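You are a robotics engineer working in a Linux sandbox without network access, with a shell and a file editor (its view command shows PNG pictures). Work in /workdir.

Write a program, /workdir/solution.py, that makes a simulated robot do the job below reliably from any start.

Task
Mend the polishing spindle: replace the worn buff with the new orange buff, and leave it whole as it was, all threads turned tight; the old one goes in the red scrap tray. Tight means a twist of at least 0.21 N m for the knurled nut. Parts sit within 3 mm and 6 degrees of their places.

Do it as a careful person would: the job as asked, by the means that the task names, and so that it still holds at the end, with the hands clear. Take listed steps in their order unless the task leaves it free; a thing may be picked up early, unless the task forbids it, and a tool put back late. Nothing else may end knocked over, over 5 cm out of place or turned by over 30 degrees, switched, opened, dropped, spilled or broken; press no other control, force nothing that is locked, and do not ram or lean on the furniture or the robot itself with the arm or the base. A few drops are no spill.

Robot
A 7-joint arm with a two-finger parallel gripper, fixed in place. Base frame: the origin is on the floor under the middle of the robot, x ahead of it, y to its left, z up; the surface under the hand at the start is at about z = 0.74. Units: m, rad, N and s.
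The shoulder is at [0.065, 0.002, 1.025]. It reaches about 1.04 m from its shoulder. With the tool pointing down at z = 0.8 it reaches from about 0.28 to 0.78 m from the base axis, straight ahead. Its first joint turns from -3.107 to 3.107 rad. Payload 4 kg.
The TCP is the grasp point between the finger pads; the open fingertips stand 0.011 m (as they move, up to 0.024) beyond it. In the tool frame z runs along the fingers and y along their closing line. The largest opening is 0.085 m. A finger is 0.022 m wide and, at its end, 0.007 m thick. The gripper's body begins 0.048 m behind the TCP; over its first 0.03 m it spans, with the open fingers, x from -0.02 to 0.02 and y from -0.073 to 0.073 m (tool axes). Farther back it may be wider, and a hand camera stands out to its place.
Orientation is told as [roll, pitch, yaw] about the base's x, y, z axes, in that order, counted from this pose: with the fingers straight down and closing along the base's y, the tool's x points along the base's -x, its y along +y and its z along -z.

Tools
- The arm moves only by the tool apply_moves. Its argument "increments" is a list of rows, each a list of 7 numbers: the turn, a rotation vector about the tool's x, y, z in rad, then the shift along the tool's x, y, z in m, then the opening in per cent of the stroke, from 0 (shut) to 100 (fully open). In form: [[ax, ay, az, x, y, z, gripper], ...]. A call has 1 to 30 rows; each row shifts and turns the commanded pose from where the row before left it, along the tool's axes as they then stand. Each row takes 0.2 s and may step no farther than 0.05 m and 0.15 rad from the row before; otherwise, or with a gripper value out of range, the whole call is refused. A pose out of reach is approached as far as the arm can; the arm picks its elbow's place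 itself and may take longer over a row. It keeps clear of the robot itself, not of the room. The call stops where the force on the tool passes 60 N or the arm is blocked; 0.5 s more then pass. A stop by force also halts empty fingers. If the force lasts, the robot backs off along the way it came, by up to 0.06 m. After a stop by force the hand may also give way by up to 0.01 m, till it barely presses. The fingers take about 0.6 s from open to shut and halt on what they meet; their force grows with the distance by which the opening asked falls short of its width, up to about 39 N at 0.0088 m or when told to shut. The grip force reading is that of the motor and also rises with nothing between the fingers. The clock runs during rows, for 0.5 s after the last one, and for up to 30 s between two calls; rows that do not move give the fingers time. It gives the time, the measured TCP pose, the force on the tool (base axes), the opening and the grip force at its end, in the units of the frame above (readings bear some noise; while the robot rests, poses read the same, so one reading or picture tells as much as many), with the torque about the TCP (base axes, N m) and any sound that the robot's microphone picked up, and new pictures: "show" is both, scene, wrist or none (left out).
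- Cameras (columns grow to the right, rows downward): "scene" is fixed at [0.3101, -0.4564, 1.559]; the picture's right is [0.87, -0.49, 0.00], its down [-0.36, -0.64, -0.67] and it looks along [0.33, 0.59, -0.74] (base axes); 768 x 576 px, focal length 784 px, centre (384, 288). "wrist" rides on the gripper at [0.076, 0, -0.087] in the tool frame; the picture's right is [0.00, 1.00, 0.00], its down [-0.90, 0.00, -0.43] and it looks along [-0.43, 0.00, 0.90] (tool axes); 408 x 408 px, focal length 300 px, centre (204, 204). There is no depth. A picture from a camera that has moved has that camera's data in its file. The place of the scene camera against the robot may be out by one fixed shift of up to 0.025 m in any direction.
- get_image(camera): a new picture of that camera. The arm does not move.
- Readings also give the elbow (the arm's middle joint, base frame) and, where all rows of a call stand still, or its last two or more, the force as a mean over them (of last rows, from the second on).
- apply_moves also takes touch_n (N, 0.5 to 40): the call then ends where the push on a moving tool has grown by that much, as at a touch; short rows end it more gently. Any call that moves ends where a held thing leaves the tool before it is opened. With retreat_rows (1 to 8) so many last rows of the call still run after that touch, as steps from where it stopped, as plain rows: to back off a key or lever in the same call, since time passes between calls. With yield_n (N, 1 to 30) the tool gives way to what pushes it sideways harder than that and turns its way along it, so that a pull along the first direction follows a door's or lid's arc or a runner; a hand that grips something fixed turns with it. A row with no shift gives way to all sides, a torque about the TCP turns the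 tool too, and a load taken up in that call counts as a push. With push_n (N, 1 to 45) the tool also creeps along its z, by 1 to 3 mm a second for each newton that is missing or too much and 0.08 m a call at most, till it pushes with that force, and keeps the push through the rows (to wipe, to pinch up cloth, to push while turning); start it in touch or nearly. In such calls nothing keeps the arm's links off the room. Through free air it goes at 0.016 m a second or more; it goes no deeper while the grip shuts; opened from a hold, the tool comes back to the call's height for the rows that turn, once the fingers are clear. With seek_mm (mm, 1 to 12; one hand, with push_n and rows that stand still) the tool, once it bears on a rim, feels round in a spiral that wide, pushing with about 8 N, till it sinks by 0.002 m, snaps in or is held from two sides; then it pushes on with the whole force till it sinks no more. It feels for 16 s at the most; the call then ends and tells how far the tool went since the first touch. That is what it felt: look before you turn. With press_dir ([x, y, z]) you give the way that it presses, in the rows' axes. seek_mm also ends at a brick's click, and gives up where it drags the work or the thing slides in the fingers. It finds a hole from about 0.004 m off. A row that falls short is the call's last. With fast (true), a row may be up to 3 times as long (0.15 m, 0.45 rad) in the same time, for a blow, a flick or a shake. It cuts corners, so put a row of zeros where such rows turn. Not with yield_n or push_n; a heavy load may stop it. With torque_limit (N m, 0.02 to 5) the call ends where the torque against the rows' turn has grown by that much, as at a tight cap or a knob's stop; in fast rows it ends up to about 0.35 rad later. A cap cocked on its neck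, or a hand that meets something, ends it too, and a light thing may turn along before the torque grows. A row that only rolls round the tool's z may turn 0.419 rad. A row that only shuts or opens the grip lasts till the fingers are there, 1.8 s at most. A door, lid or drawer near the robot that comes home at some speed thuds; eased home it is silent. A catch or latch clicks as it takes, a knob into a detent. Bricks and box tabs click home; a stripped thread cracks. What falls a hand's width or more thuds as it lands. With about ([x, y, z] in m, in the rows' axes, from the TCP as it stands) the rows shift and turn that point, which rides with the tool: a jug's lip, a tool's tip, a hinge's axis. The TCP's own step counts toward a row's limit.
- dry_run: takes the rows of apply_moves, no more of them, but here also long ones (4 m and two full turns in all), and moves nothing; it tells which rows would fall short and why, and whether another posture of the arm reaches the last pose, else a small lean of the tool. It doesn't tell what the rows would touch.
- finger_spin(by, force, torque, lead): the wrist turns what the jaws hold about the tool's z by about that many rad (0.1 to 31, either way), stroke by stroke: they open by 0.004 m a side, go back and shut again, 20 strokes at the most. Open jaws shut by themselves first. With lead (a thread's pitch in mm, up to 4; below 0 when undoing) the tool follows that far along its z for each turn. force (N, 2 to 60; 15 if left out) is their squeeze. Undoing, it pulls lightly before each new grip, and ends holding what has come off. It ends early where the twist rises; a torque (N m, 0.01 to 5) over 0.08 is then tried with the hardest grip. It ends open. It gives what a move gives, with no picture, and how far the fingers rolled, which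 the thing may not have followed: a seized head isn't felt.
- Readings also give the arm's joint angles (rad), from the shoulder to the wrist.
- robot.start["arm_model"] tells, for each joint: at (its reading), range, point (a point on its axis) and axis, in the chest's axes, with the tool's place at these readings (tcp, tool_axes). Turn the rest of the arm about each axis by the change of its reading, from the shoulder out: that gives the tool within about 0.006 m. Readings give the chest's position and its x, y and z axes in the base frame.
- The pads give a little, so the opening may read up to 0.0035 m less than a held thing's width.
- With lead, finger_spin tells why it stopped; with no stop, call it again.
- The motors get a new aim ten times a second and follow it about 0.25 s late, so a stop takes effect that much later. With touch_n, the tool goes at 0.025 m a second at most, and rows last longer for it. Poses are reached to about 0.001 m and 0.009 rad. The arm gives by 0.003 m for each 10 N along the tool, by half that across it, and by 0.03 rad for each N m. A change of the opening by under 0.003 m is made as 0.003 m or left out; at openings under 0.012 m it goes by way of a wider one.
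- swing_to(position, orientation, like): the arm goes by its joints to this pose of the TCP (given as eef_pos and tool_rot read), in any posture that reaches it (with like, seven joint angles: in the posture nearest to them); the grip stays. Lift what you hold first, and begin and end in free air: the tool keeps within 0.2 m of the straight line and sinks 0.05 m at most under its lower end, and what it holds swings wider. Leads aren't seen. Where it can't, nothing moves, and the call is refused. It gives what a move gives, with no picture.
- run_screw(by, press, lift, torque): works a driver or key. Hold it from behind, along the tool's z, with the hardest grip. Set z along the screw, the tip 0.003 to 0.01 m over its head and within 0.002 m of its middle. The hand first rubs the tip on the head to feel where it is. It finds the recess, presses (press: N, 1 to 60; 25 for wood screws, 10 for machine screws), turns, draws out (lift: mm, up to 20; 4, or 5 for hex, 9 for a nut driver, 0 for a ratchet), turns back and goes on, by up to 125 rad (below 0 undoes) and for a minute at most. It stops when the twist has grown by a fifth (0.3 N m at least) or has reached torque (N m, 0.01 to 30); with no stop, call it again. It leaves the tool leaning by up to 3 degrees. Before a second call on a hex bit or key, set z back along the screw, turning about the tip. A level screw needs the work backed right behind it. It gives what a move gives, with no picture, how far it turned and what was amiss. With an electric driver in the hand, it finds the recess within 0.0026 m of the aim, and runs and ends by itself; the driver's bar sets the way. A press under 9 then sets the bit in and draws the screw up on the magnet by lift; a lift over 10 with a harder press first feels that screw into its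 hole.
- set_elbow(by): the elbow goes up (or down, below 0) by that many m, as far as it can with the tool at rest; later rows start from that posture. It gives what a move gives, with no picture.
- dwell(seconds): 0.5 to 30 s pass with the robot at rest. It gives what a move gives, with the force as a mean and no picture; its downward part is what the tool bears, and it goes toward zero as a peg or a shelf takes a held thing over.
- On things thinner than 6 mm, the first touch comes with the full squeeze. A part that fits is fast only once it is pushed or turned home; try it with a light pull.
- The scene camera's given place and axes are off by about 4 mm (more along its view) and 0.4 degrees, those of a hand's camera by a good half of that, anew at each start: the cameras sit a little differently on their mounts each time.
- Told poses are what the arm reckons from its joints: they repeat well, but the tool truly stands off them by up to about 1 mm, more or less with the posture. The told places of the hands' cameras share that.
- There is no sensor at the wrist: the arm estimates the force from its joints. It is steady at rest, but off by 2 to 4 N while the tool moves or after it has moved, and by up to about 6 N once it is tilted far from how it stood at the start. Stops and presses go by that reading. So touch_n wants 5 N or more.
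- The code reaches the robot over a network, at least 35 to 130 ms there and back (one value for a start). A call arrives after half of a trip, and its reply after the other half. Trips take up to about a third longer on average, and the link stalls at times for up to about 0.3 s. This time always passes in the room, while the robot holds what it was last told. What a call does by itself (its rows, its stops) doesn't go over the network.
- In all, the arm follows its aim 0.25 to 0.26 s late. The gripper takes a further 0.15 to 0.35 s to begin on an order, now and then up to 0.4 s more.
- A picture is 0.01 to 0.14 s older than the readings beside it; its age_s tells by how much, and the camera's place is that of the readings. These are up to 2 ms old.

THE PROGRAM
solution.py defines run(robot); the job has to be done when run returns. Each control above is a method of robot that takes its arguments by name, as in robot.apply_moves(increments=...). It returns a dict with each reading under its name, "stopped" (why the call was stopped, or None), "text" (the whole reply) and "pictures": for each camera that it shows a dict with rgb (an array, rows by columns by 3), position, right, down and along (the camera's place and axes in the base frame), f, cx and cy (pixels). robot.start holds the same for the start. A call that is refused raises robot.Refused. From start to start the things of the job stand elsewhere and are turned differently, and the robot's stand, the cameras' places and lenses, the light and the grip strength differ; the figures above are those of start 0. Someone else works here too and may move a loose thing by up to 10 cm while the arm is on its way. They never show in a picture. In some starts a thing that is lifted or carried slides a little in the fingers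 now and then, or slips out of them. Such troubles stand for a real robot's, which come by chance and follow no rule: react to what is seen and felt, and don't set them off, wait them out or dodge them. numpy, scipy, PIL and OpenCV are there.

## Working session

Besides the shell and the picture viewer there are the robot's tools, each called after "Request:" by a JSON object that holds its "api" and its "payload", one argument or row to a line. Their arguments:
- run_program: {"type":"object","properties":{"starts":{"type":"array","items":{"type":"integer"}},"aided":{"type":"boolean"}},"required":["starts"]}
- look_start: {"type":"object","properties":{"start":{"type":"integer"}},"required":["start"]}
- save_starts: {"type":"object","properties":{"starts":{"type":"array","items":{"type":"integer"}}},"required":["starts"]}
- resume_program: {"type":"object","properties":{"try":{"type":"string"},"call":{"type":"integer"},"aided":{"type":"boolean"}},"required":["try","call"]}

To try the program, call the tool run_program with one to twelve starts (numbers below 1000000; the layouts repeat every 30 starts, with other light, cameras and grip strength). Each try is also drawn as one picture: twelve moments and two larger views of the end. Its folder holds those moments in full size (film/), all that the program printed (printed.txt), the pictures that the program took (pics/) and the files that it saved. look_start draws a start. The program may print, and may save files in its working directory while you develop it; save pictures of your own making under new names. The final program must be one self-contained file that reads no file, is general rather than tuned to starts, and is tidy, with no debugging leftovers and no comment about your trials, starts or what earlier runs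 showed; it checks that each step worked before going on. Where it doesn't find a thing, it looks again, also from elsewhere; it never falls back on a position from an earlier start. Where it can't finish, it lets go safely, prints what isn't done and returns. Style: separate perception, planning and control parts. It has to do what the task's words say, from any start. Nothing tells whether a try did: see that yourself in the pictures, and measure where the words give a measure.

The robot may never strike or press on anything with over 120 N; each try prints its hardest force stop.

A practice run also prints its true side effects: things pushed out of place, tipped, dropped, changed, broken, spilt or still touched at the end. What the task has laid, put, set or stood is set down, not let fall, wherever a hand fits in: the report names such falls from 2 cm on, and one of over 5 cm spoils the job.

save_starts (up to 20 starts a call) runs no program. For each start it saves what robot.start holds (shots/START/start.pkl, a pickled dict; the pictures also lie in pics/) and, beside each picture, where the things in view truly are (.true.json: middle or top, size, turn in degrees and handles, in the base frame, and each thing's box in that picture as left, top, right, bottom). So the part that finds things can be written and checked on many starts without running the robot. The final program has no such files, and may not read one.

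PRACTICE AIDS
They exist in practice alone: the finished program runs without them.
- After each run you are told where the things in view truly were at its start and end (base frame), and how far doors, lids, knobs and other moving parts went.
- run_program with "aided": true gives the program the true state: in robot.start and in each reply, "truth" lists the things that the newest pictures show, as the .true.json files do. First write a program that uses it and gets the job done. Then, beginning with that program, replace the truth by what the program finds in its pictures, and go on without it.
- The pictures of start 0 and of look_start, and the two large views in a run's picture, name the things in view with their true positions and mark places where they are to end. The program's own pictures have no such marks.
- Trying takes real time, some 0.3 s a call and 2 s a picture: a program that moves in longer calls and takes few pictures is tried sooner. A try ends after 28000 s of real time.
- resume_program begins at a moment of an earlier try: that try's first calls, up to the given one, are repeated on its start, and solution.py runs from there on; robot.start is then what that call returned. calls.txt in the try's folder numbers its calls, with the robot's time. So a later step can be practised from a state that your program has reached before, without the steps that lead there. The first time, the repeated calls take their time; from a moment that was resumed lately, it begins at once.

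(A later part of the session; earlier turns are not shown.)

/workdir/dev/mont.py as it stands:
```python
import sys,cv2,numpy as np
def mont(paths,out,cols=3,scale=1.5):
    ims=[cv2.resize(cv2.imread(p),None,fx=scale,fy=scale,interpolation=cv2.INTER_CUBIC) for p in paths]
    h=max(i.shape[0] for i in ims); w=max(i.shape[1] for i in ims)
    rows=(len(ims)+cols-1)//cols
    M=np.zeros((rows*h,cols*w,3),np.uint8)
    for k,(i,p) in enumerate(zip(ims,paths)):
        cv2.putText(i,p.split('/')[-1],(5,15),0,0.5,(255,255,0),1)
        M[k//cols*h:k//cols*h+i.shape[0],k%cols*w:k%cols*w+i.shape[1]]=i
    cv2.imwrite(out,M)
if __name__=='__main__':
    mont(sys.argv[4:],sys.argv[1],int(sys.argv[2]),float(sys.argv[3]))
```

Request:
{"api": "run_program", "payload": {
  "starts": [1,2,5,7,8,12,13,14,15,22,26,28],
  "aided": true
}}

```text
start 1: the program ran to its end; ended at 37 s after 13 calls; force stops 0; side effects: none; picture: runs/014_start1/film.png
truly, at the start (base frame, m): new orange buff middle [0.689, -0.24, 0.748], turned -8.0 degrees; black spacer middle [0.595, 0.01, 0.815], turned -90.0 degrees; yellow buff middle [0.595, 0.01, 0.83], turned -90.0 degrees; black spacer middle [0.595, 0.01, 0.845], turned -90.0 degrees; white buff middle [0.595, 0.01, 0.86], turned -90.0 degrees; steel flange middle [0.595, 0.01, 0.874], turned -90.0 degrees; knurled nut middle [0.595, 0.01, 0.887], turned -90.0 degrees; red tip cap middle [0.595, 0.01, 0.905], turned -90.0 degrees; worn buff middle [0.595, 0.01, 0.8], turned -90.0 degrees; red scrap tray top [0.655, 0.23, 0.744], turned -90.0 degrees
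truly, at the end (base frame, m): new orange buff middle [0.689, -0.24, 0.748], turned -8.0 degrees; black spacer middle [0.595, 0.01, 0.815], turned -90.0 degrees; yellow buff middle [0.595, 0.01, 0.83], turned -90.0 degrees; black spacer middle [0.595, 0.01, 0.845], turned -90.0 degrees; white buff middle [0.595, 0.01, 0.86], turned -90.0 degrees; steel flange middle [0.595, 0.01, 0.874], turned -90.0 degrees; knurled nut middle [0.595, 0.01, 0.887], turned -90.0 degrees; red tip cap middle [0.595, 0.01, 0.905], turned -90.0 degrees; worn buff middle [0.595, 0.01, 0.8], turned -90.0 degrees; red scrap tray top [0.655, 0.23, 0.744], turned -90.0 degrees; leaflet middle [0.872, 0.082, 0.873], turned -88.0 degrees; scrap tray middle [0.655, 0.23, 0.754], turned -90.0 degrees
#1 t8 swing n0  p[0.4802, -0.0002, 1.1993] F[-0.2, -0.4, -1.9] Tz0.01 g85.2/0.1 q[-0.0, 0.0, -0.0, 1.4, 0.0, 1.4, 0.0] 
swing True
#3 t10 apply n6  p[0.4779, -0.203, 1.18] F[0.3, 1.7, -1.8] Tz-0.12 g85.2/0.1 q[-0.3, 0.0, 0.2, 1.5, -0.0, 1.1, 0.1] 
#4 t14 apply n11  p[0.4797, 0.2019, 1.1802] F[-0.7, 0.8, -1.3] Tz-0.12 g85.2/0.0 q[0.1, 0.0, -0.4, 1.5, 0.1, 1.1, -0.1] 
#5 t16 apply n4  p[0.3583, 0.2196, 1.1792] F[-0.4, 0.2, 0.4] Tz-0.06 g85.2/0.1 q[0.2, 0.2, -0.5, 1.3, 0.1, 1.7, -0.2] 
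#6 t19 apply n9  p[0.4006, -0.1227, 1.1795] F[-0.2, 0.7, -0.9] Tz-0.03 g85.2/0.1 q[-0.3, 0.1, 0.0, 1.3, -0.0, 1.7, 0.1] 
#8 t22 apply n7  p[0.5945, 0.0105, 1.0502] F[-1.0, -0.6, -0.3] Tz0.02 g85.2/0.0 q[-0.1, 0.6, -0.2, 1.1, 0.1, 1.5, -0.1] 
#9 t24 apply n2  p[0.5959, 0.0104, 0.9886] F[0.6, 0.3, 0.3] Tz0.00 g85.2/0.1 q[-0.1, 0.6, -0.1, 1.2, 0.1, 1.3, -0.1] 
#10 t27 apply n14  p[0.5958, 0.0103, 0.9444] F[0.0, -0.3, 0.6] Tz-0.01 g85.2/0.1 q[-0.3, 0.7, -0.6, 1.3, 0.4, 1.2, 1.6] 
#11 t30 apply n14  p[0.5953, 0.01, 0.945] F[-0.7, 0.0, -0.6] Tz0.04 g85.2/0.1 q[-0.0, 0.6, -0.1, 1.3, 0.1, 1.2, -0.0] 
#12 t34 apply n14  p[0.5955, 0.0101, 0.9445] F[0.6, -1.0, -1.0] Tz-0.01 g85.2/0.1 q[0.2, 0.6, 0.3, 1.3, -0.2, 1.2, -1.7] 
#13 t37 apply n12  p[0.596, 0.0096, 0.9655] F[2.4, -0.2, -0.5] Tz-0.32 g85.2/0.2 q[0.7, 0.6, 0.5, 1.6, 0.5, 1.0, -1.7]

start 2: the program ran to its end; ended at 36 s after 13 calls; force stops 0; side effects: none; picture: runs/014_start2/film.png
truly, at the start (base frame, m): new orange buff middle [0.695, -0.182, 0.748], turned -40.0 degrees; yellow buff middle [0.695, -0.04, 0.83], turned -90.0 degrees; white buff middle [0.695, -0.04, 0.86], turned -90.0 degrees; steel flange middle [0.695, -0.04, 0.874], turned -90.0 degrees; knurled nut middle [0.695, -0.04, 0.887], turned -90.0 degrees; red tip cap middle [0.695, -0.04, 0.905], turned -90.0 degrees; worn buff middle [0.695, -0.04, 0.8], turned -90.0 degrees; red scrap tray top [0.755, 0.18, 0.744], turned -90.0 degrees
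truly, at the end (base frame, m): new orange buff middle [0.695, -0.182, 0.748], turned -40.0 degrees; yellow buff middle [0.695, -0.04, 0.83], turned -90.0 degrees; white buff middle [0.695, -0.04, 0.86], turned -90.0 degrees; steel flange middle [0.695, -0.04, 0.874], turned -90.0 degrees; knurled nut middle [0.695, -0.04, 0.887], turned -90.0 degrees; red tip cap middle [0.695, -0.04, 0.905], turned -90.0 degrees; worn buff middle [0.695, -0.04, 0.8], turned -90.0 degrees; red scrap tray top [0.755, 0.18, 0.744], turned -90.0 degrees; leaflet middle [0.979, -0.07, 0.873], turned -83.0 degrees; scrap tray middle [0.755, 0.18, 0.754], turned -90.0 degrees
#1 t8 swing n0  p[0.4799, 0.0003, 1.2002] F[0.7, -0.6, 0.7] Tz0.19 g85.1/0.0 q[-0.0, 0.0, -0.0, 1.4, 0.0, 1.4, -0.0] 
swing True
#3 t10 apply n6  p[0.4799, -0.2021, 1.1799] F[0.6, -2.5, 0.4] Tz0.31 g85.1/0.1 q[-0.3, 0.0, 0.2, 1.6, -0.0, 1.1, 0.1] 
#4 t14 apply n11  p[0.4801, 0.2017, 1.1807] F[0.9, -1.7, 0.5] Tz0.53 g85.1/0.1 q[0.1, 0.0, -0.4, 1.5, 0.0, 1.1, -0.1] 
#5 t16 apply n4  p[0.3573, 0.2193, 1.1786] F[-0.6, -0.1, 0.1] Tz0.24 g85.1/0.1 q[0.2, 0.2, -0.5, 1.3, 0.1, 1.7, -0.2] 
#6 t18 apply n9  p[0.4005, -0.1239, 1.1801] F[-0.1, -0.1, -0.5] Tz0.12 g85.1/0.0 q[-0.3, 0.1, 0.0, 1.3, -0.0, 1.7, 0.1] 
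#8 t22 apply n9  p[0.6946, -0.04, 1.0502] F[-0.3, -1.3, 0.2] Tz0.16 g85.1/0.1 q[-0.1, 0.9, -0.0, 0.4, 0.0, 1.8, -0.0] 
#9 t23 apply n2  p[0.6946, -0.0395, 0.9895] F[0.1, 0.0, -0.4] Tz0.32 g85.1/0.0 q[-0.1, 0.9, -0.1, 0.7, 0.0, 1.6, -0.0] 
#10 t27 apply n14  p[0.6954, -0.039, 0.9447] F[-0.2, -0.8, 0.9] Tz0.17 g85.1/0.0 q[-0.2, 0.9, -0.4, 0.8, 0.3, 1.5, 1.7] 
#11 t30 apply n14  p[0.6961, -0.0389, 0.9447] F[1.0, -0.2, 0.7] Tz0.18 g85.1/0.0 q[-0.1, 0.9, -0.0, 0.8, 0.0, 1.5, -0.0] 
#12 t34 apply n14  p[0.6948, -0.0402, 0.9448] F[0.2, 0.1, -0.1] Tz0.02 g85.1/0.1 q[0.1, 0.9, 0.3, 0.8, -0.3, 1.5, -1.8] 
#13 t36 apply n10  p[0.6947, -0.0399, 0.9646] F[-2.0, -1.9, 1.3] Tz0.35 g85.1/0.0 q[0.5, 0.8, 0.5, 1.2, 0.4, 1.1, -1.6]

start 5: the program ran to its end; ended at 35 s after 13 calls; force stops 0; side effects: none; picture: runs/014_start5/film.png
truly, at the start (base frame, m): new orange buff middle [0.626, -0.225, 0.748], turned -161.0 degrees; yellow buff middle [0.595, -0.04, 0.83], turned -90.0 degrees; white buff middle [0.595, -0.04, 0.86], turned -90.0 degrees; steel flange middle [0.595, -0.04, 0.874], turned -90.0 degrees; knurled nut middle [0.595, -0.04, 0.887], turned -90.0 degrees; red tip cap middle [0.595, -0.04, 0.905], turned -90.0 degrees; worn buff middle [0.595, -0.04, 0.8], turned -90.0 degrees; red scrap tray top [0.655, 0.18, 0.744], turned -90.0 degrees; scrap tray middle [0.655, 0.18, 0.754], turned -90.0 degrees
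truly, at the end (base frame, m): new orange buff middle [0.626, -0.225, 0.748], turned -161.0 degrees; yellow buff middle [0.595, -0.04, 0.83], turned -90.0 degrees; white buff middle [0.595, -0.04, 0.86], turned -90.0 degrees; steel flange middle [0.595, -0.04, 0.874], turned -90.0 degrees; knurled nut middle [0.595, -0.04, 0.887], turned -90.0 degrees; red tip cap middle [0.595, -0.04, 0.905], turned -90.0 degrees; worn buff middle [0.595, -0.04, 0.8], turned -90.0 degrees; scrap tray middle [0.655, 0.18, 0.754], turned -90.0 degrees; leaflet middle [0.886, -0.171, 0.873], turned -92.0 degrees
#1 t8 swing n0  p[0.4799, 0.0, 1.2005] F[1.2, -1.6, 0.7] Tz-0.20 g85.2/0.1 q[-0.0, 0.0, -0.0, 1.4, 0.0, 1.4, 0.0] 
swing True
#3 t10 apply n6  p[0.4785, -0.203, 1.1797] F[3.0, -0.6, 2.6] Tz-0.10 g85.2/0.1 q[-0.3, 0.0, 0.2, 1.5, -0.0, 1.1, 0.1] 
#4 t13 apply n11  p[0.4799, 0.2022, 1.1797] F[1.9, -0.8, -0.3] Tz-0.15 g85.2/0.0 q[0.1, 0.0, -0.4, 1.5, 0.1, 1.1, -0.1] 
#5 t16 apply n4  p[0.3579, 0.2206, 1.179] F[3.1, -2.1, 0.6] Tz0.08 g85.2/0.0 q[0.2, 0.2, -0.5, 1.3, 0.1, 1.7, -0.2] 
#6 t18 apply n9  p[0.4014, -0.1247, 1.181] F[0.1, -0.6, 0.2] Tz0.10 g85.2/0.1 q[-0.3, 0.1, 0.0, 1.3, -0.0, 1.7, 0.1] 
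#8 t20 apply n7  p[0.5956, -0.0395, 1.0503] F[1.8, -1.7, -1.0] Tz0.07 g85.2/0.1 q[-0.1, 0.6, -0.1, 1.1, 0.1, 1.5, -0.0] 
#9 t21 apply n2  p[0.5949, -0.0406, 0.9901] F[1.4, -2.0, 1.6] Tz0.04 g85.2/0.1 q[-0.1, 0.6, -0.1, 1.2, 0.1, 1.3, -0.0] 
#10 t24 apply n14  p[0.595, -0.0402, 0.945] F[1.7, -0.5, 2.4] Tz-0.02 g85.2/0.1 q[-0.4, 0.7, -0.6, 1.3, 0.4, 1.2, 1.6] 
#11 t28 apply n14  p[0.5951, -0.0405, 0.9455] F[1.1, 0.8, 1.2] Tz-0.03 g85.2/0.1 q[-0.1, 0.6, -0.1, 1.3, 0.0, 1.2, -0.0] 
#12 t32 apply n14  p[0.5942, -0.0404, 0.9461] F[1.8, -0.5, -0.4] Tz0.03 g85.2/0.0 q[0.1, 0.6, 0.4, 1.3, -0.2, 1.2, -1.7] 
#13 t35 apply n10  p[0.5957, -0.0402, 0.9658] F[1.9, -0.9, 1.1] Tz-0.12 g85.2/0.0 q[0.6, 0.6, 0.5, 1.6, 0.5, 1.0, -1.7]

start 7: the program ran to its end; ended at 34 s after 13 calls; force stops 0; side effects: none; picture: runs/014_start7/film.png
truly, at the start (base frame, m): new orange buff middle [0.579, -0.125, 0.748], turned -155.0 degrees; yellow buff middle [0.595, 0.01, 0.83], turned -90.0 degrees; white buff middle [0.595, 0.01, 0.86], turned -90.0 degrees; steel flange middle [0.595, 0.01, 0.874], turned -90.0 degrees; knurled nut middle [0.595, 0.01, 0.887], turned -90.0 degrees; red tip cap middle [0.595, 0.01, 0.905], turned -90.0 degrees; worn buff middle [0.595, 0.01, 0.8], turned -90.0 degrees; red scrap tray top [0.655, 0.23, 0.744], turned -90.0 degrees
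truly, at the end (base frame, m): new orange buff middle [0.579, -0.125, 0.748], turned -155.0 degrees; yellow buff middle [0.595, 0.01, 0.83], turned -90.0 degrees; white buff middle [0.595, 0.01, 0.86], turned -90.0 degrees; steel flange middle [0.595, 0.01, 0.874], turned -90.0 degrees; knurled nut middle [0.595, 0.01, 0.887], turned -90.0 degrees; red tip cap middle [0.595, 0.01, 0.905], turned -90.0 degrees; worn buff middle [0.595, 0.01, 0.8], turned -90.0 degrees; leaflet middle [0.826, -0.115, 0.873], turned -89.0 degrees; scrap tray middle [0.655, 0.23, 0.754], turned -90.0 degrees
#1 t8 swing n0  p[0.4805, 0.0, 1.1994] F[0.7, -0.9, 0.6] Tz-0.04 g85.2/0.1 q[-0.1, 0.0, -0.1, 1.4, 0.0, 1.4, 0.0] 
swing True
#3 t10 apply n6  p[0.4786, -0.2017, 1.1805] F[-0.7, -3.0, 1.0] Tz0.15 g85.2/0.1 q[-0.3, 0.0, 0.2, 1.5, -0.0, 1.1, 0.1] 
#4 t14 apply n11  p[0.4789, 0.2014, 1.1801] F[-0.4, -1.5, 0.4] Tz-0.14 g85.2/0.0 q[0.1, 0.0, -0.3, 1.5, 0.0, 1.1, -0.1] 
#5 t15 apply n4  p[0.3577, 0.2191, 1.1805] F[-0.2, -0.8, 0.2] Tz-0.12 g85.2/0.0 q[0.3, 0.2, -0.4, 1.3, 0.1, 1.7, -0.2] 
#6 t18 apply n9  p[0.4003, -0.125, 1.179] F[0.3, 1.2, -0.4] Tz-0.13 g85.2/0.1 q[-0.3, 0.1, 0.1, 1.3, -0.0, 1.7, 0.1] 
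#8 t20 apply n7  p[0.5946, 0.0119, 1.0488] F[-0.7, -0.4, 0.5] Tz-0.20 g85.2/0.1 q[-0.1, 0.6, -0.1, 1.1, 0.1, 1.5, -0.1] 
#9 t21 apply n2  p[0.5939, 0.0103, 0.9892] F[-0.2, -0.5, 0.8] Tz0.05 g85.2/0.1 q[-0.1, 0.6, -0.1, 1.2, 0.1, 1.3, -0.1] 
#10 t25 apply n14  p[0.5946, 0.0099, 0.9446] F[0.0, -0.1, -0.2] Tz-0.04 g85.2/0.0 q[-0.3, 0.7, -0.6, 1.3, 0.4, 1.2, 1.6] 
#11 t28 apply n14  p[0.5948, 0.0102, 0.9454] F[-0.3, -1.1, -0.2] Tz-0.09 g85.2/0.1 q[-0.0, 0.6, -0.1, 1.3, 0.1, 1.2, -0.0] 
#12 t31 apply n14  p[0.5947, 0.0105, 0.9446] F[0.2, -0.6, -0.5] Tz-0.08 g85.2/0.0 q[0.2, 0.6, 0.3, 1.3, -0.2, 1.2, -1.7] 
#13 t34 apply n11  p[0.595, 0.0094, 0.9656] F[-2.1, -0.9, 0.2] Tz0.05 g85.2/0.1 q[0.7, 0.6, 0.5, 1.6, 0.5, 1.0, -1.8]

start 8: the program ran to its end; ended at 38 s after 13 calls; force stops 0; side effects: none; picture: runs/014_start8/film.png
truly, at the start (base frame, m): new orange buff middle [0.508, -0.356, 0.748], turned -4.0 degrees; yellow buff middle [0.545, -0.09, 0.83], turned -90.0 degrees; black spacer middle [0.545, -0.09, 0.845], turned -90.0 degrees; white buff middle [0.545, -0.09, 0.86], turned -90.0 degrees; steel flange middle [0.545, -0.09, 0.874], turned -90.0 degrees; knurled nut middle [0.545, -0.09, 0.887], turned -90.0 degrees; red tip cap middle [0.545, -0.09, 0.905], turned -90.0 degrees; worn buff middle [0.545, -0.09, 0.8], turned -90.0 degrees; red scrap tray top [0.605, 0.13, 0.744], turned -90.0 degrees
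truly, at the end (base frame, m): new orange buff middle [0.508, -0.356, 0.748], turned -4.0 degrees; yellow buff middle [0.545, -0.09, 0.83], turned -90.0 degrees; black spacer middle [0.545, -0.09, 0.845], turned -90.0 degrees; white buff middle [0.545, -0.09, 0.86], turned -90.0 degrees; steel flange middle [0.545, -0.09, 0.874], turned -90.0 degrees; knurled nut middle [0.545, -0.09, 0.887], turned -90.0 degrees; red tip cap middle [0.545, -0.09, 0.905], turned -90.0 degrees; worn buff middle [0.545, -0.09, 0.8], turned -90.0 degrees; red scrap tray top [0.605, 0.13, 0.744], turned -90.0 degrees; leaflet middle [0.79, -0.071, 0.873], turned -92.0 degrees; scrap tray middle [0.605, 0.13, 0.754], turned -90.0 degrees
#1 t9 swing n0  p[0.4801, -0.0005, 1.1998] F[0.9, -0.2, 0.3] Tz-0.16 g85.1/0.0 q[-0.1, 0.1, -0.1, 1.4, 0.0, 1.4, -0.0] 
swing True
#3 t11 apply n6  p[0.4802, -0.2014, 1.1803] F[-0.8, 0.0, -0.7] Tz-0.14 g85.1/0.1 q[-0.4, 0.0, 0.1, 1.6, -0.0, 1.1, 0.1] 
#4 t15 apply n11  p[0.4793, 0.201, 1.18] F[0.1, 0.1, -0.9] Tz-0.11 g85.1/0.0 q[0.1, 0.0, -0.4, 1.5, 0.1, 1.1, -0.1] 
#5 t17 apply n4  p[0.358, 0.2197, 1.1787] F[0.2, 1.0, 0.4] Tz0.03 g85.1/0.2 q[0.3, 0.2, -0.5, 1.3, 0.1, 1.7, -0.2] 
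#6 t20 apply n9  p[0.402, -0.1237, 1.1797] F[-0.3, 0.5, -0.5] Tz-0.12 g85.1/0.1 q[-0.3, 0.1, 0.0, 1.3, -0.0, 1.7, 0.1] 
#8 t23 apply n5  p[0.5457, -0.0892, 1.0503] F[0.5, 0.8, 0.3] Tz-0.02 g85.1/0.1 q[-0.2, 0.5, -0.1, 1.3, 0.0, 1.4, -0.0] 
#9 t24 apply n2  p[0.5445, -0.0903, 0.9902] F[-0.2, -1.0, 0.0] Tz-0.12 g85.1/0.1 q[-0.2, 0.5, -0.1, 1.4, 0.0, 1.3, -0.0] 
#10 t27 apply n14  p[0.5452, -0.0897, 0.9456] F[-0.1, 0.2, -0.3] Tz-0.10 g85.1/0.1 q[-0.5, 0.6, -0.5, 1.5, 0.3, 1.2, 1.7] 
#11 t31 apply n14  p[0.5447, -0.0897, 0.9448] F[-0.1, 1.1, -0.4] Tz-0.05 g85.1/0.0 q[-0.2, 0.5, -0.0, 1.5, 0.0, 1.1, 0.0] 
#12 t35 apply n14  p[0.545, -0.0892, 0.9451] F[0.2, 0.9, -1.1] Tz-0.02 g85.1/0.0 q[0.1, 0.5, 0.4, 1.5, -0.2, 1.1, -1.7] 
#13 t38 apply n11  p[0.5451, -0.0897, 0.9649] F[0.4, 1.7, 0.6] Tz-0.15 g85.1/0.0 q[0.6, 0.5, 0.5, 1.7, 0.5, 1.0, -1.8]

start 12: the program ran to its end; ended at 36 s after 13 calls; force stops 0; side effects: none; picture: runs/014_start12/film.png
truly, at the start (base frame, m): new orange buff middle [0.814, -0.141, 0.748], turned 36.0 degrees; yellow buff middle [0.695, -0.04, 0.83], turned -90.0 degrees; black spacer middle [0.695, -0.04, 0.845], turned -90.0 degrees; white buff middle [0.695, -0.04, 0.86], turned -90.0 degrees; steel flange middle [0.695, -0.04, 0.874], turned -90.0 degrees; knurled nut middle [0.695, -0.04, 0.887], turned -90.0 degrees; red tip cap middle [0.695, -0.04, 0.905], turned -90.0 degrees; worn buff middle [0.695, -0.04, 0.8], turned -90.0 degrees; red scrap tray top [0.755, 0.18, 0.744], turned -90.0 degrees
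truly, at the end (base frame, m): new orange buff middle [0.814, -0.141, 0.748], turned 36.0 degrees; yellow buff middle [0.695, -0.04, 0.83], turned -90.0 degrees; white buff middle [0.695, -0.04, 0.86], turned -90.0 degrees; steel flange middle [0.695, -0.04, 0.874], turned -90.0 degrees; knurled nut middle [0.695, -0.04, 0.887], turned -90.0 degrees; red tip cap middle [0.695, -0.04, 0.905], turned -90.0 degrees; worn buff middle [0.695, -0.04, 0.8], turned -90.0 degrees; scrap tray middle [0.755, 0.18, 0.754], turned -90.0 degrees; leaflet middle [0.984, -0.136, 0.873], turned -95.0 degrees
#1 t7 swing n0  p[0.4798, -0.0003, 1.2002] F[-0.9, -1.2, -2.4] Tz0.17 g85.2/0.1 q[-0.2, 0.1, -0.2, 1.4, 0.0, 1.4, -0.0] 
swing True
#3 t9 apply n6  p[0.4804, -0.2029, 1.1802] F[-2.4, -1.9, -0.9] Tz0.45 g85.2/0.1 q[-0.5, 0.0, 0.0, 1.5, -0.0, 1.1, 0.1] 
#4 t12 apply n11  p[0.4785, 0.2014, 1.1811] F[-1.4, 0.1, -2.1] Tz0.28 g85.2/0.0 q[0.0, 0.0, -0.5, 1.5, 0.1, 1.1, -0.1] 
#5 t14 apply n4  p[0.3576, 0.2203, 1.1779] F[0.6, -1.3, -0.7] Tz0.29 g85.2/0.1 q[0.2, 0.2, -0.6, 1.3, 0.1, 1.7, -0.2] 
#6 t18 apply n9  p[0.401, -0.1227, 1.1799] F[0.9, -1.2, 0.5] Tz0.35 g85.2/0.0 q[-0.4, 0.1, -0.1, 1.3, 0.0, 1.7, 0.0] 
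#8 t21 apply n9  p[0.695, -0.0412, 1.0512] F[0.7, 0.3, 0.2] Tz0.11 g85.2/0.0 q[-0.1, 0.9, -0.1, 0.4, 0.1, 1.8, -0.0] 
#9 t22 apply n2  p[0.695, -0.0403, 0.9907] F[-0.8, -0.6, -0.3] Tz0.34 g85.2/0.2 q[-0.1, 0.9, -0.1, 0.7, 0.1, 1.6, -0.0] 
#10 t25 apply n14  p[0.695, -0.0406, 0.9449] F[-1.2, -0.4, -0.2] Tz0.42 g85.2/0.0 q[-0.2, 0.9, -0.4, 0.8, 0.3, 1.5, 1.7] 
#11 t30 apply n14  p[0.6949, -0.0403, 0.9446] F[-0.4, -0.5, -0.1] Tz0.09 g85.2/0.1 q[-0.1, 0.9, -0.1, 0.8, 0.0, 1.5, -0.0] 
#12 t33 apply n14  p[0.6956, -0.0404, 0.9442] F[-0.3, -0.6, -0.2] Tz0.17 g85.2/0.1 q[0.1, 0.9, 0.3, 0.8, -0.3, 1.5, -1.8] 
#13 t36 apply n12  p[0.6945, -0.0397, 0.965] F[0.4, -0.7, 0.7] Tz0.24 g85.2/0.1 q[0.5, 0.8, 0.5, 1.2, 0.3, 1.1, -1.5]

start 13: the program ran to its end; ended at 37 s after 13 calls; force stops 0; side effects: none; picture: runs/014_start13/film.png
truly, at the start (base frame, m): new orange buff middle [0.664, -0.228, 0.748], turned 122.0 degrees; yellow buff middle [0.695, 0.01, 0.83], turned -90.0 degrees; white buff middle [0.695, 0.01, 0.86], turned -90.0 degrees; steel flange middle [0.695, 0.01, 0.874], turned -90.0 degrees; knurled nut middle [0.695, 0.01, 0.887], turned -90.0 degrees; red tip cap middle [0.695, 0.01, 0.905], turned -90.0 degrees; worn buff middle [0.695, 0.01, 0.8], turned -90.0 degrees; red scrap tray top [0.755, 0.23, 0.744], turned -90.0 degrees
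truly, at the end (base frame, m): new orange buff middle [0.664, -0.228, 0.748], turned 122.0 degrees; yellow buff middle [0.695, 0.01, 0.83], turned -90.0 degrees; white buff middle [0.695, 0.01, 0.86], turned -90.0 degrees; steel flange middle [0.695, 0.01, 0.874], turned -90.0 degrees; knurled nut middle [0.695, 0.01, 0.887], turned -90.0 degrees; red tip cap middle [0.695, 0.01, 0.905], turned -90.0 degrees; worn buff middle [0.695, 0.01, 0.8], turned -90.0 degrees; red scrap tray top [0.755, 0.23, 0.744], turned -90.0 degrees; leaflet middle [0.961, 0.007, 0.873], turned -79.0 degrees; scrap tray middle [0.755, 0.23, 0.754], turned -90.0 degrees
#1 t8 swing n0  p[0.4798, 0.0, 1.2] F[2.4, 0.6, 0.2] Tz0.00 g85.1/0.0 q[-0.1, 0.0, -0.1, 1.4, 0.0, 1.4, 0.0] 
swing True
#3 t10 apply n6  p[0.479, -0.2019, 1.1797] F[2.5, -0.9, -1.6] Tz-0.02 g85.1/0.1 q[-0.3, 0.0, 0.2, 1.6, -0.0, 1.1, 0.1] 
#4 t14 apply n11  p[0.4795, 0.2017, 1.18] F[2.6, -0.7, -1.6] Tz0.18 g85.1/0.1 q[0.2, 0.0, -0.3, 1.5, 0.0, 1.1, -0.1] 
#5 t15 apply n4  p[0.3583, 0.2189, 1.181] F[0.9, -1.3, 0.7] Tz-0.10 g85.1/0.2 q[0.2, 0.2, -0.5, 1.3, 0.1, 1.7, -0.2] 
#6 t18 apply n9  p[0.4024, -0.1225, 1.1793] F[1.7, 0.5, -2.4] Tz0.04 g85.1/0.1 q[-0.3, 0.1, 0.0, 1.3, 0.0, 1.7, 0.0] 
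#8 t22 apply n9  p[0.6947, 0.0095, 1.0517] F[2.6, -1.7, -1.9] Tz0.04 g85.1/0.0 q[-0.0, 0.9, -0.1, 0.4, 0.1, 1.8, -0.0] 
#9 t24 apply n2  p[0.696, 0.0104, 0.9895] F[0.4, -1.9, -0.3] Tz0.05 g85.1/0.0 q[-0.0, 0.9, -0.1, 0.7, 0.1, 1.6, -0.0] 
#10 t27 apply n14  p[0.6951, 0.0103, 0.9439] F[2.7, -0.4, -0.5] Tz0.01 g85.1/0.1 q[-0.1, 0.9, -0.5, 0.8, 0.4, 1.5, 1.7] 
#11 t31 apply n14  p[0.6953, 0.0101, 0.9445] F[1.2, -0.4, 1.0] Tz0.01 g85.1/0.2 q[-0.0, 0.9, -0.1, 0.8, 0.1, 1.4, -0.0] 
#12 t34 apply n14  p[0.6954, 0.0104, 0.9444] F[2.3, -1.5, -0.8] Tz0.07 g85.1/0.1 q[0.1, 0.9, 0.3, 0.8, -0.2, 1.5, -1.8] 
#13 t37 apply n12  p[0.6957, 0.0107, 0.9646] F[2.1, -3.2, -1.2] Tz-0.05 g85.1/0.1 q[0.6, 0.8, 0.5, 1.2, 0.4, 1.1, -1.6]

start 14: the program ran to its end; ended at 35 s after 13 calls; force stops 0; side effects: none; picture: runs/014_start14/film.png
truly, at the start (base frame, m): new orange buff middle [0.74, -0.1, 0.748], turned -12.0 degrees; yellow buff middle [0.645, 0.06, 0.83], turned -90.0 degrees; white buff middle [0.645, 0.06, 0.86], turned -90.0 degrees; steel flange middle [0.645, 0.06, 0.874], turned -90.0 degrees; knurled nut middle [0.645, 0.06, 0.887], turned -90.0 degrees; red tip cap middle [0.645, 0.06, 0.905], turned -90.0 degrees; worn buff middle [0.645, 0.06, 0.8], turned -90.0 degrees; red scrap tray top [0.705, 0.28, 0.744], turned -90.0 degrees
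truly, at the end (base frame, m): new orange buff middle [0.74, -0.1, 0.748], turned -12.0 degrees; white buff middle [0.645, 0.06, 0.86], turned -90.0 degrees; steel flange middle [0.645, 0.06, 0.874], turned -90.0 degrees; knurled nut middle [0.645, 0.06, 0.887], turned -90.0 degrees; red tip cap middle [0.645, 0.06, 0.905], turned -90.0 degrees; scrap tray middle [0.705, 0.28, 0.754], turned -90.0 degrees; leaflet middle [0.947, 0.019, 0.873], turned -83.0 degrees
#1 t8 swing n0  p[0.4799, 0.0001, 1.2] F[0.6, 0.1, 0.1] Tz0.37 g85.1/0.0 q[-0.3, 0.1, -0.3, 1.4, 0.0, 1.4, -0.0] 
swing True
#3 t11 apply n6  p[0.4788, -0.2011, 1.1806] F[0.5, -0.3, -0.3] Tz0.36 g85.1/0.1 q[-0.5, 0.0, -0.0, 1.5, -0.0, 1.1, 0.1] 
#4 t14 apply n11  p[0.479, 0.2004, 1.1801] F[1.2, -0.1, -0.7] Tz0.10 g85.1/0.0 q[-0.0, 0.0, -0.5, 1.5, 0.1, 1.1, -0.1] 
#5 t16 apply n4  p[0.3592, 0.2185, 1.1801] F[1.1, 0.9, 0.3] Tz0.23 g85.1/0.1 q[0.1, 0.2, -0.7, 1.3, 0.1, 1.7, -0.2] 
#6 t18 apply n9  p[0.4014, -0.1247, 1.1806] F[0.5, -0.4, -0.6] Tz0.23 g85.1/0.0 q[-0.5, 0.1, -0.2, 1.3, 0.0, 1.7, 0.0] 
#8 t20 apply n9  p[0.6451, 0.0607, 1.0494] F[-1.3, 0.2, 0.0] Tz0.24 g85.1/0.2 q[-0.0, 0.7, -0.3, 0.8, 0.2, 1.6, -0.1] 
#9 t22 apply n2  p[0.6448, 0.061, 0.9894] F[0.6, 1.2, -0.2] Tz0.25 g85.1/0.0 q[-0.0, 0.7, -0.3, 1.0, 0.2, 1.4, -0.1] 
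#10 t26 apply n14  p[0.6449, 0.0612, 0.944] F[0.6, -1.0, 0.3] Tz0.34 g85.1/0.1 q[-0.2, 0.8, -0.7, 1.1, 0.5, 1.4, 1.6] 
#11 t29 apply n14  p[0.6451, 0.0606, 0.9446] F[0.5, 0.2, -0.7] Tz0.32 g85.1/0.1 q[-0.0, 0.8, -0.3, 1.1, 0.2, 1.3, -0.1] 
#12 t32 apply n14  p[0.6455, 0.0603, 0.9442] F[1.4, 1.1, 0.3] Tz0.33 g85.1/0.1 q[0.2, 0.7, 0.1, 1.1, -0.1, 1.3, -1.8] 
#13 t35 apply n11  p[0.6446, 0.0603, 0.9648] F[-1.0, 0.1, 0.0] Tz0.14 g85.1/0.1 q[0.6, 0.7, 0.3, 1.4, 0.6, 1.1, -1.8]

start 15: the program ran to its end; ended at 34 s after 13 calls; force stops 0; side effects: none; picture: runs/014_start15/film.png
truly, at the start (base frame, m): new orange buff middle [0.809, -0.203, 0.748], turned -109.0 degrees; yellow buff middle [0.695, -0.04, 0.83], turned -90.0 degrees; white buff middle [0.695, -0.04, 0.86], turned -90.0 degrees; steel flange middle [0.695, -0.04, 0.874], turned -90.0 degrees; knurled nut middle [0.695, -0.04, 0.887], turned -90.0 degrees; red tip cap middle [0.695, -0.04, 0.905], turned -90.0 degrees; worn buff middle [0.695, -0.04, 0.8], turned -90.0 degrees; red scrap tray top [0.755, 0.18, 0.744], turned -90.0 degrees
truly, at the end (base frame, m): new orange buff middle [0.809, -0.203, 0.748], turned -109.0 degrees; yellow buff middle [0.695, -0.04, 0.83], turned -90.0 degrees; white buff middle [0.695, -0.04, 0.86], turned -90.0 degrees; steel flange middle [0.695, -0.04, 0.874], turned -90.0 degrees; knurled nut middle [0.695, -0.04, 0.887], turned -90.0 degrees; red tip cap middle [0.695, -0.04, 0.905], turned -90.0 degrees; worn buff middle [0.695, -0.04, 0.8], turned -90.0 degrees; scrap tray middle [0.755, 0.18, 0.754], turned -90.0 degrees; leaflet middle [1.003, -0.021, 0.873], turned -86.0 degrees
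#1 t8 swing n0  p[0.48, 0.0, 1.1995] F[0.1, -0.9, -2.4] Tz-0.06 g85.3/0.1 q[-0.1, 0.0, -0.1, 1.4, 0.0, 1.4, -0.0] 
swing True
#3 t10 apply n6  p[0.4794, -0.2038, 1.1798] F[-1.6, -0.3, -1.4] Tz-0.09 g85.3/0.1 q[-0.3, 0.0, 0.2, 1.5, -0.1, 1.1, 0.1] 
#4 t13 apply n11  p[0.4789, 0.2033, 1.1803] F[0.1, -1.4, -3.8] Tz0.17 g85.3/0.2 q[0.1, 0.0, -0.3, 1.5, 0.1, 1.1, -0.1] 
#5 t15 apply n4  p[0.3577, 0.2197, 1.18] F[1.2, -0.8, -0.6] Tz-0.04 g85.3/0.0 q[0.2, 0.2, -0.5, 1.3, 0.1, 1.7, -0.2] 
#6 t18 apply n9  p[0.4029, -0.1251, 1.1798] F[1.8, 1.3, -1.5] Tz-0.04 g85.3/0.2 q[-0.4, 0.1, -0.0, 1.3, 0.0, 1.7, 0.1] 
#8 t20 apply n9  p[0.6955, -0.0385, 1.0492] F[-0.2, -0.6, -0.6] Tz-0.01 g85.3/0.1 q[-0.1, 0.9, -0.1, 0.4, 0.0, 1.8, -0.0] 
#9 t21 apply n2  p[0.6946, -0.0407, 0.9899] F[1.5, 0.1, 1.6] Tz-0.01 g85.3/0.1 q[-0.1, 0.9, -0.1, 0.7, 0.0, 1.6, -0.0] 
#10 t25 apply n14  p[0.6949, -0.0402, 0.9445] F[0.8, 0.4, -1.6] Tz-0.05 g85.3/0.0 q[-0.2, 0.9, -0.4, 0.8, 0.4, 1.5, 1.7] 
#11 t28 apply n14  p[0.6947, -0.0403, 0.9447] F[0.4, -0.2, -3.8] Tz0.01 g85.3/0.0 q[-0.1, 0.9, -0.1, 0.8, 0.1, 1.4, -0.0] 
#12 t31 apply n14  p[0.6952, -0.0397, 0.9447] F[1.4, 0.5, -3.2] Tz-0.07 g85.3/0.1 q[0.0, 0.9, 0.3, 0.8, -0.2, 1.5, -1.8] 
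#13 t34 apply n12  p[0.6951, -0.04, 0.9653] F[0.7, -1.0, -1.1] Tz-0.01 g85.3/0.2 q[0.5, 0.8, 0.5, 1.2, 0.3, 1.1, -1.5]

start 22: the program ran to its end; ended at 37 s after 13 calls; force stops 0; side effects: none; picture: runs/014_start22/film.png
truly, at the start (base frame, m): new orange buff middle [0.607, -0.166, 0.748], turned -160.0 degrees; yellow buff middle [0.645, 0.01, 0.83], turned -90.0 degrees; white buff middle [0.645, 0.01, 0.86], turned -90.0 degrees; steel flange middle [0.645, 0.01, 0.874], turned -90.0 degrees; knurled nut middle [0.645, 0.01, 0.887], turned -90.0 degrees; red tip cap middle [0.645, 0.01, 0.905], turned -90.0 degrees; worn buff middle [0.645, 0.01, 0.8], turned -90.0 degrees; red scrap tray top [0.705, 0.23, 0.744], turned -90.0 degrees
truly, at the end (base frame, m): new orange buff middle [0.607, -0.166, 0.748], turned -160.0 degrees; yellow buff middle [0.645, 0.01, 0.83], turned -90.0 degrees; white buff middle [0.645, 0.01, 0.86], turned -90.0 degrees; steel flange middle [0.645, 0.01, 0.874], turned -90.0 degrees; knurled nut middle [0.645, 0.01, 0.887], turned -90.0 degrees; red tip cap middle [0.645, 0.01, 0.905], turned -90.0 degrees; worn buff middle [0.645, 0.01, 0.8], turned -90.0 degrees; red scrap tray top [0.705, 0.23, 0.744], turned -90.0 degrees; leaflet middle [0.906, -0.097, 0.873], turned -93.0 degrees; scrap tray middle [0.705, 0.23, 0.754], turned -90.0 degrees
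#1 t8 swing n0  p[0.4801, 0.0003, 1.2004] F[-1.3, 2.5, 1.4] Tz-0.03 g85.1/0.1 q[-0.3, 0.1, -0.3, 1.4, 0.0, 1.4, -0.0] 
swing True
#3 t11 apply n6  p[0.4795, -0.2014, 1.1798] F[-2.5, -0.1, 0.4] Tz0.07 g85.1/0.1 q[-0.5, 0.0, -0.0, 1.5, -0.0, 1.1, 0.1] 
#4 t15 apply n11  p[0.4793, 0.2007, 1.18] F[-1.8, 3.1, 0.9] Tz-0.18 g85.1/0.0 q[-0.0, 0.0, -0.5, 1.5, 0.1, 1.1, -0.1] 
#5 t17 apply n4  p[0.3584, 0.2204, 1.1806] F[-2.2, 0.7, -0.2] Tz0.16 g85.1/0.1 q[0.1, 0.2, -0.7, 1.3, 0.1, 1.7, -0.2] 
#6 t20 apply n9  p[0.4013, -0.1238, 1.1789] F[-1.2, 2.3, -1.3] Tz-0.01 g85.1/0.0 q[-0.5, 0.1, -0.2, 1.3, 0.0, 1.7, 0.0] 
#8 t23 apply n8  p[0.6447, 0.009, 1.0502] F[-2.3, -1.8, -0.2] Tz-0.04 g85.1/0.1 q[-0.1, 0.7, -0.3, 0.8, 0.2, 1.6, -0.1] 
#9 t24 apply n2  p[0.6454, 0.0095, 0.9899] F[-1.2, 0.4, 0.3] Tz0.02 g85.1/0.2 q[-0.1, 0.7, -0.3, 1.0, 0.2, 1.4, -0.1] 
#10 t28 apply n14  p[0.6453, 0.0091, 0.9453] F[-1.1, 0.4, -0.4] Tz0.15 g85.1/0.0 q[-0.3, 0.8, -0.7, 1.1, 0.5, 1.4, 1.6] 
#11 t31 apply n14  p[0.6453, 0.0102, 0.9448] F[-2.3, -0.1, 0.4] Tz0.10 g85.1/0.0 q[-0.1, 0.7, -0.2, 1.1, 0.2, 1.3, -0.1] 
#12 t34 apply n14  p[0.6456, 0.0097, 0.9451] F[-0.7, 1.0, -1.4] Tz-0.04 g85.1/0.1 q[0.1, 0.7, 0.2, 1.1, -0.1, 1.3, -1.8] 
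#13 t37 apply n11  p[0.6452, 0.0087, 0.9661] F[0.7, -1.0, 1.6] Tz-0.08 g85.1/0.1 q[0.5, 0.7, 0.3, 1.4, 0.5, 1.1, -1.7]

start 26: the program ran to its end; ended at 35 s after 13 calls; force stops 0; side effects: none; picture: runs/014_start26/film.png
truly, at the start (base frame, m): new orange buff middle [0.518, -0.103, 0.748], turned 173.0 degrees; yellow buff middle [0.495, 0.11, 0.83], turned -90.0 degrees; white buff middle [0.495, 0.11, 0.86], turned -90.0 degrees; steel flange middle [0.495, 0.11, 0.874], turned -90.0 degrees; knurled nut middle [0.495, 0.11, 0.887], turned -90.0 degrees; red tip cap middle [0.495, 0.11, 0.905], turned -90.0 degrees; worn buff middle [0.495, 0.11, 0.8], turned -90.0 degrees; red scrap tray top [0.555, 0.33, 0.744], turned -90.0 degrees; scrap tray middle [0.555, 0.33, 0.754], turned -90.0 degrees
truly, at the end (base frame, m): new orange buff middle [0.518, -0.103, 0.748], turned 173.0 degrees; white buff middle [0.495, 0.11, 0.86], turned -90.0 degrees; steel flange middle [0.495, 0.11, 0.874], turned -90.0 degrees; knurled nut middle [0.495, 0.11, 0.887], turned -90.0 degrees; red tip cap middle [0.495, 0.11, 0.905], turned -90.0 degrees; worn buff middle [0.495, 0.11, 0.8], turned -90.0 degrees; leaflet middle [0.719, 0.002, 0.873], turned -104.0 degrees; scrap tray middle [0.555, 0.33, 0.754], turned -90.0 degrees
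#1 t8 swing n0  p[0.4799, 0.0003, 1.1999] F[-0.3, -1.2, 1.6] Tz0.09 g85.1/0.0 q[0.0, 0.0, 0.0, 1.4, -0.0, 1.4, 0.0] 
swing True
#3 t10 apply n6  p[0.4789, -0.2033, 1.1798] F[0.5, -1.0, -0.3] Tz0.05 g85.1/0.1 q[-0.2, 0.0, 0.3, 1.6, -0.0, 1.1, 0.1] 
#4 t13 apply n11  p[0.4796, 0.2016, 1.1809] F[-1.6, -1.9, -1.6] Tz0.09 g85.1/0.0 q[0.2, 0.0, -0.2, 1.5, 0.0, 1.1, -0.1] 
#5 t15 apply n4  p[0.358, 0.2207, 1.1789] F[0.0, -1.0, 0.8] Tz0.00 g85.1/0.1 q[0.4, 0.2, -0.3, 1.3, 0.1, 1.7, -0.1] 
#6 t18 apply n9  p[0.4015, -0.1236, 1.1804] F[0.1, -0.8, -0.3] Tz-0.02 g85.1/0.2 q[-0.2, 0.1, 0.2, 1.3, -0.0, 1.7, 0.1] 
#8 t21 apply n8  p[0.4947, 0.1113, 1.0498] F[-1.5, 0.6, -1.0] Tz-0.13 g85.1/0.0 q[0.2, 0.3, -0.1, 1.4, 0.0, 1.4, -0.1] 
#9 t22 apply n2  p[0.4948, 0.1095, 0.99] F[0.6, -0.9, 0.8] Tz0.02 g85.1/0.2 q[0.2, 0.4, -0.1, 1.6, 0.0, 1.2, -0.1] 
#10 t26 apply n14  p[0.495, 0.1087, 0.9453] F[-0.6, 0.1, 0.8] Tz0.03 g85.1/0.1 q[-0.1, 0.5, -0.5, 1.6, 0.3, 1.1, 1.6] 
#11 t29 apply n14  p[0.4951, 0.1103, 0.9457] F[0.4, -1.2, 0.6] Tz-0.09 g85.1/0.1 q[0.2, 0.4, -0.1, 1.6, 0.0, 1.1, -0.1] 
#12 t32 apply n14  p[0.4949, 0.1095, 0.9457] F[0.1, -0.7, 0.4] Tz-0.15 g85.1/0.1 q[0.5, 0.4, 0.4, 1.7, -0.2, 1.1, -1.8] 
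#13 t36 apply n11  p[0.4951, 0.1102, 0.9655] F[0.7, -1.2, 0.3] Tz-0.08 g85.1/0.2 q[1.0, 0.5, 0.4, 1.8, 0.6, 1.0, -2.0]

start 28: the program ran to its end; ended at 37 s after 13 calls; force stops 0; side effects: none; picture: runs/014_start28/film.png
truly, at the start (base frame, m): new orange buff middle [0.638, -0.074, 0.748], turned 177.0 degrees; yellow buff middle [0.595, 0.11, 0.83], turned -90.0 degrees; white buff middle [0.595, 0.11, 0.86], turned -90.0 degrees; steel flange middle [0.595, 0.11, 0.874], turned -90.0 degrees; knurled nut middle [0.595, 0.11, 0.887], turned -90.0 degrees; red tip cap middle [0.595, 0.11, 0.905], turned -90.0 degrees; worn buff middle [0.595, 0.11, 0.8], turned -90.0 degrees; red scrap tray top [0.655, 0.33, 0.744], turned -90.0 degrees
truly, at the end (base frame, m): new orange buff middle [0.638, -0.074, 0.748], turned 177.0 degrees; yellow buff middle [0.595, 0.11, 0.83], turned -90.0 degrees; white buff middle [0.595, 0.11, 0.86], turned -90.0 degrees; steel flange middle [0.595, 0.11, 0.874], turned -90.0 degrees; knurled nut middle [0.595, 0.11, 0.887], turned -90.0 degrees; red tip cap middle [0.595, 0.11, 0.905], turned -90.0 degrees; worn buff middle [0.595, 0.11, 0.8], turned -90.0 degrees; red scrap tray top [0.655, 0.33, 0.744], turned -90.0 degrees; scrap tray middle [0.655, 0.33, 0.754], turned -90.0 degrees; leaflet middle [0.886, -0.019, 0.873], turned -85.0 degrees
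#1 t8 swing n0  p[0.4802, -0.0003, 1.1995] F[0.3, 0.5, 0.7] Tz-0.15 g85.3/0.1 q[0.0, 0.0, 0.0, 1.4, -0.0, 1.4, 0.0] 
swing True
#3 t11 apply n6  p[0.479, -0.2025, 1.1809] F[1.1, -0.5, -0.3] Tz-0.09 g85.3/0.1 q[-0.2, -0.0, 0.3, 1.6, -0.0, 1.1, 0.1] 
#4 t14 apply n11  p[0.4788, 0.2017, 1.1802] F[1.0, -0.1, 0.1] Tz-0.23 g85.3/0.0 q[0.2, 0.0, -0.2, 1.5, 0.0, 1.1, -0.1] 
#5 t16 apply n4  p[0.3587, 0.2207, 1.1793] F[-0.4, -0.9, 0.7] Tz0.10 g85.3/0.1 q[0.4, 0.2, -0.3, 1.3, 0.1, 1.7, -0.1] 
#6 t19 apply n9  p[0.3997, -0.124, 1.1806] F[0.0, -0.2, 0.3] Tz-0.11 g85.3/0.1 q[-0.2, 0.1, 0.2, 1.3, -0.0, 1.7, 0.1] 
#8 t22 apply n9  p[0.5945, 0.1089, 1.0493] F[0.6, 0.8, 1.2] Tz-0.01 g85.3/0.0 q[0.2, 0.6, -0.1, 1.0, 0.0, 1.5, -0.0] 
#9 t24 apply n2  p[0.5944, 0.1102, 0.9896] F[0.7, 0.1, -0.4] Tz0.08 g85.3/0.0 q[0.2, 0.6, -0.1, 1.2, 0.0, 1.3, -0.0] 
#10 t28 apply n14  p[0.5943, 0.1101, 0.9443] F[0.1, -0.6, -0.3] Tz-0.06 g85.3/0.0 q[-0.1, 0.7, -0.5, 1.3, 0.3, 1.3, 1.6] 
#11 t31 apply n14  p[0.5948, 0.1102, 0.9445] F[-0.8, 0.7, -0.1] Tz-0.05 g85.3/0.0 q[0.2, 0.6, -0.0, 1.3, 0.0, 1.2, -0.0] 
#12 t34 apply n14  p[0.5951, 0.11, 0.9447] F[0.3, 0.7, -0.2] Tz-0.01 g85.3/0.2 q[0.4, 0.7, 0.4, 1.3, -0.3, 1.2, -1.7] 
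#13 t37 apply n11  p[0.5952, 0.1101, 0.9649] F[1.4, -0.7, 0.7] Tz-0.06 g85.3/0.1 q[0.9, 0.7, 0.6, 1.5, 0.4, 1.0, -1.7]
```

```bash
cd /workdir; ls runs/014_start1/pics; python3 dev/mont.py dev/m0.png 6 0.7 $(for s in 1 2 8 12 15 26; do ls runs/014_start$s/pics/00[2-6]_wrist.png runs/014_start$s/pics/013_wrist.png; done)
```

```text
000_scene.json
000_scene.png
000_wrist.json
000_wrist.png
003_wrist.json
003_wrist.png
004_wrist.json
004_wrist.png
005_wrist.json
005_wrist.png
007_wrist.json
007_wrist.png
008_wrist.json
008_wrist.png
010_scene.json
010_scene.png
012_wrist.json
012_wrist.png
013_wrist.json
013_wrist.png
015_wrist.json
015_wrist.png
016_wrist.json
016_wrist.png
018_wrist.json
018_wrist.pngls: cannot access 'runs/014_start2/pics/013_wrist.png': No such file or directory
ls: cannot access 'runs/014_start15/pics/013_wrist.png': No such file or directory
```

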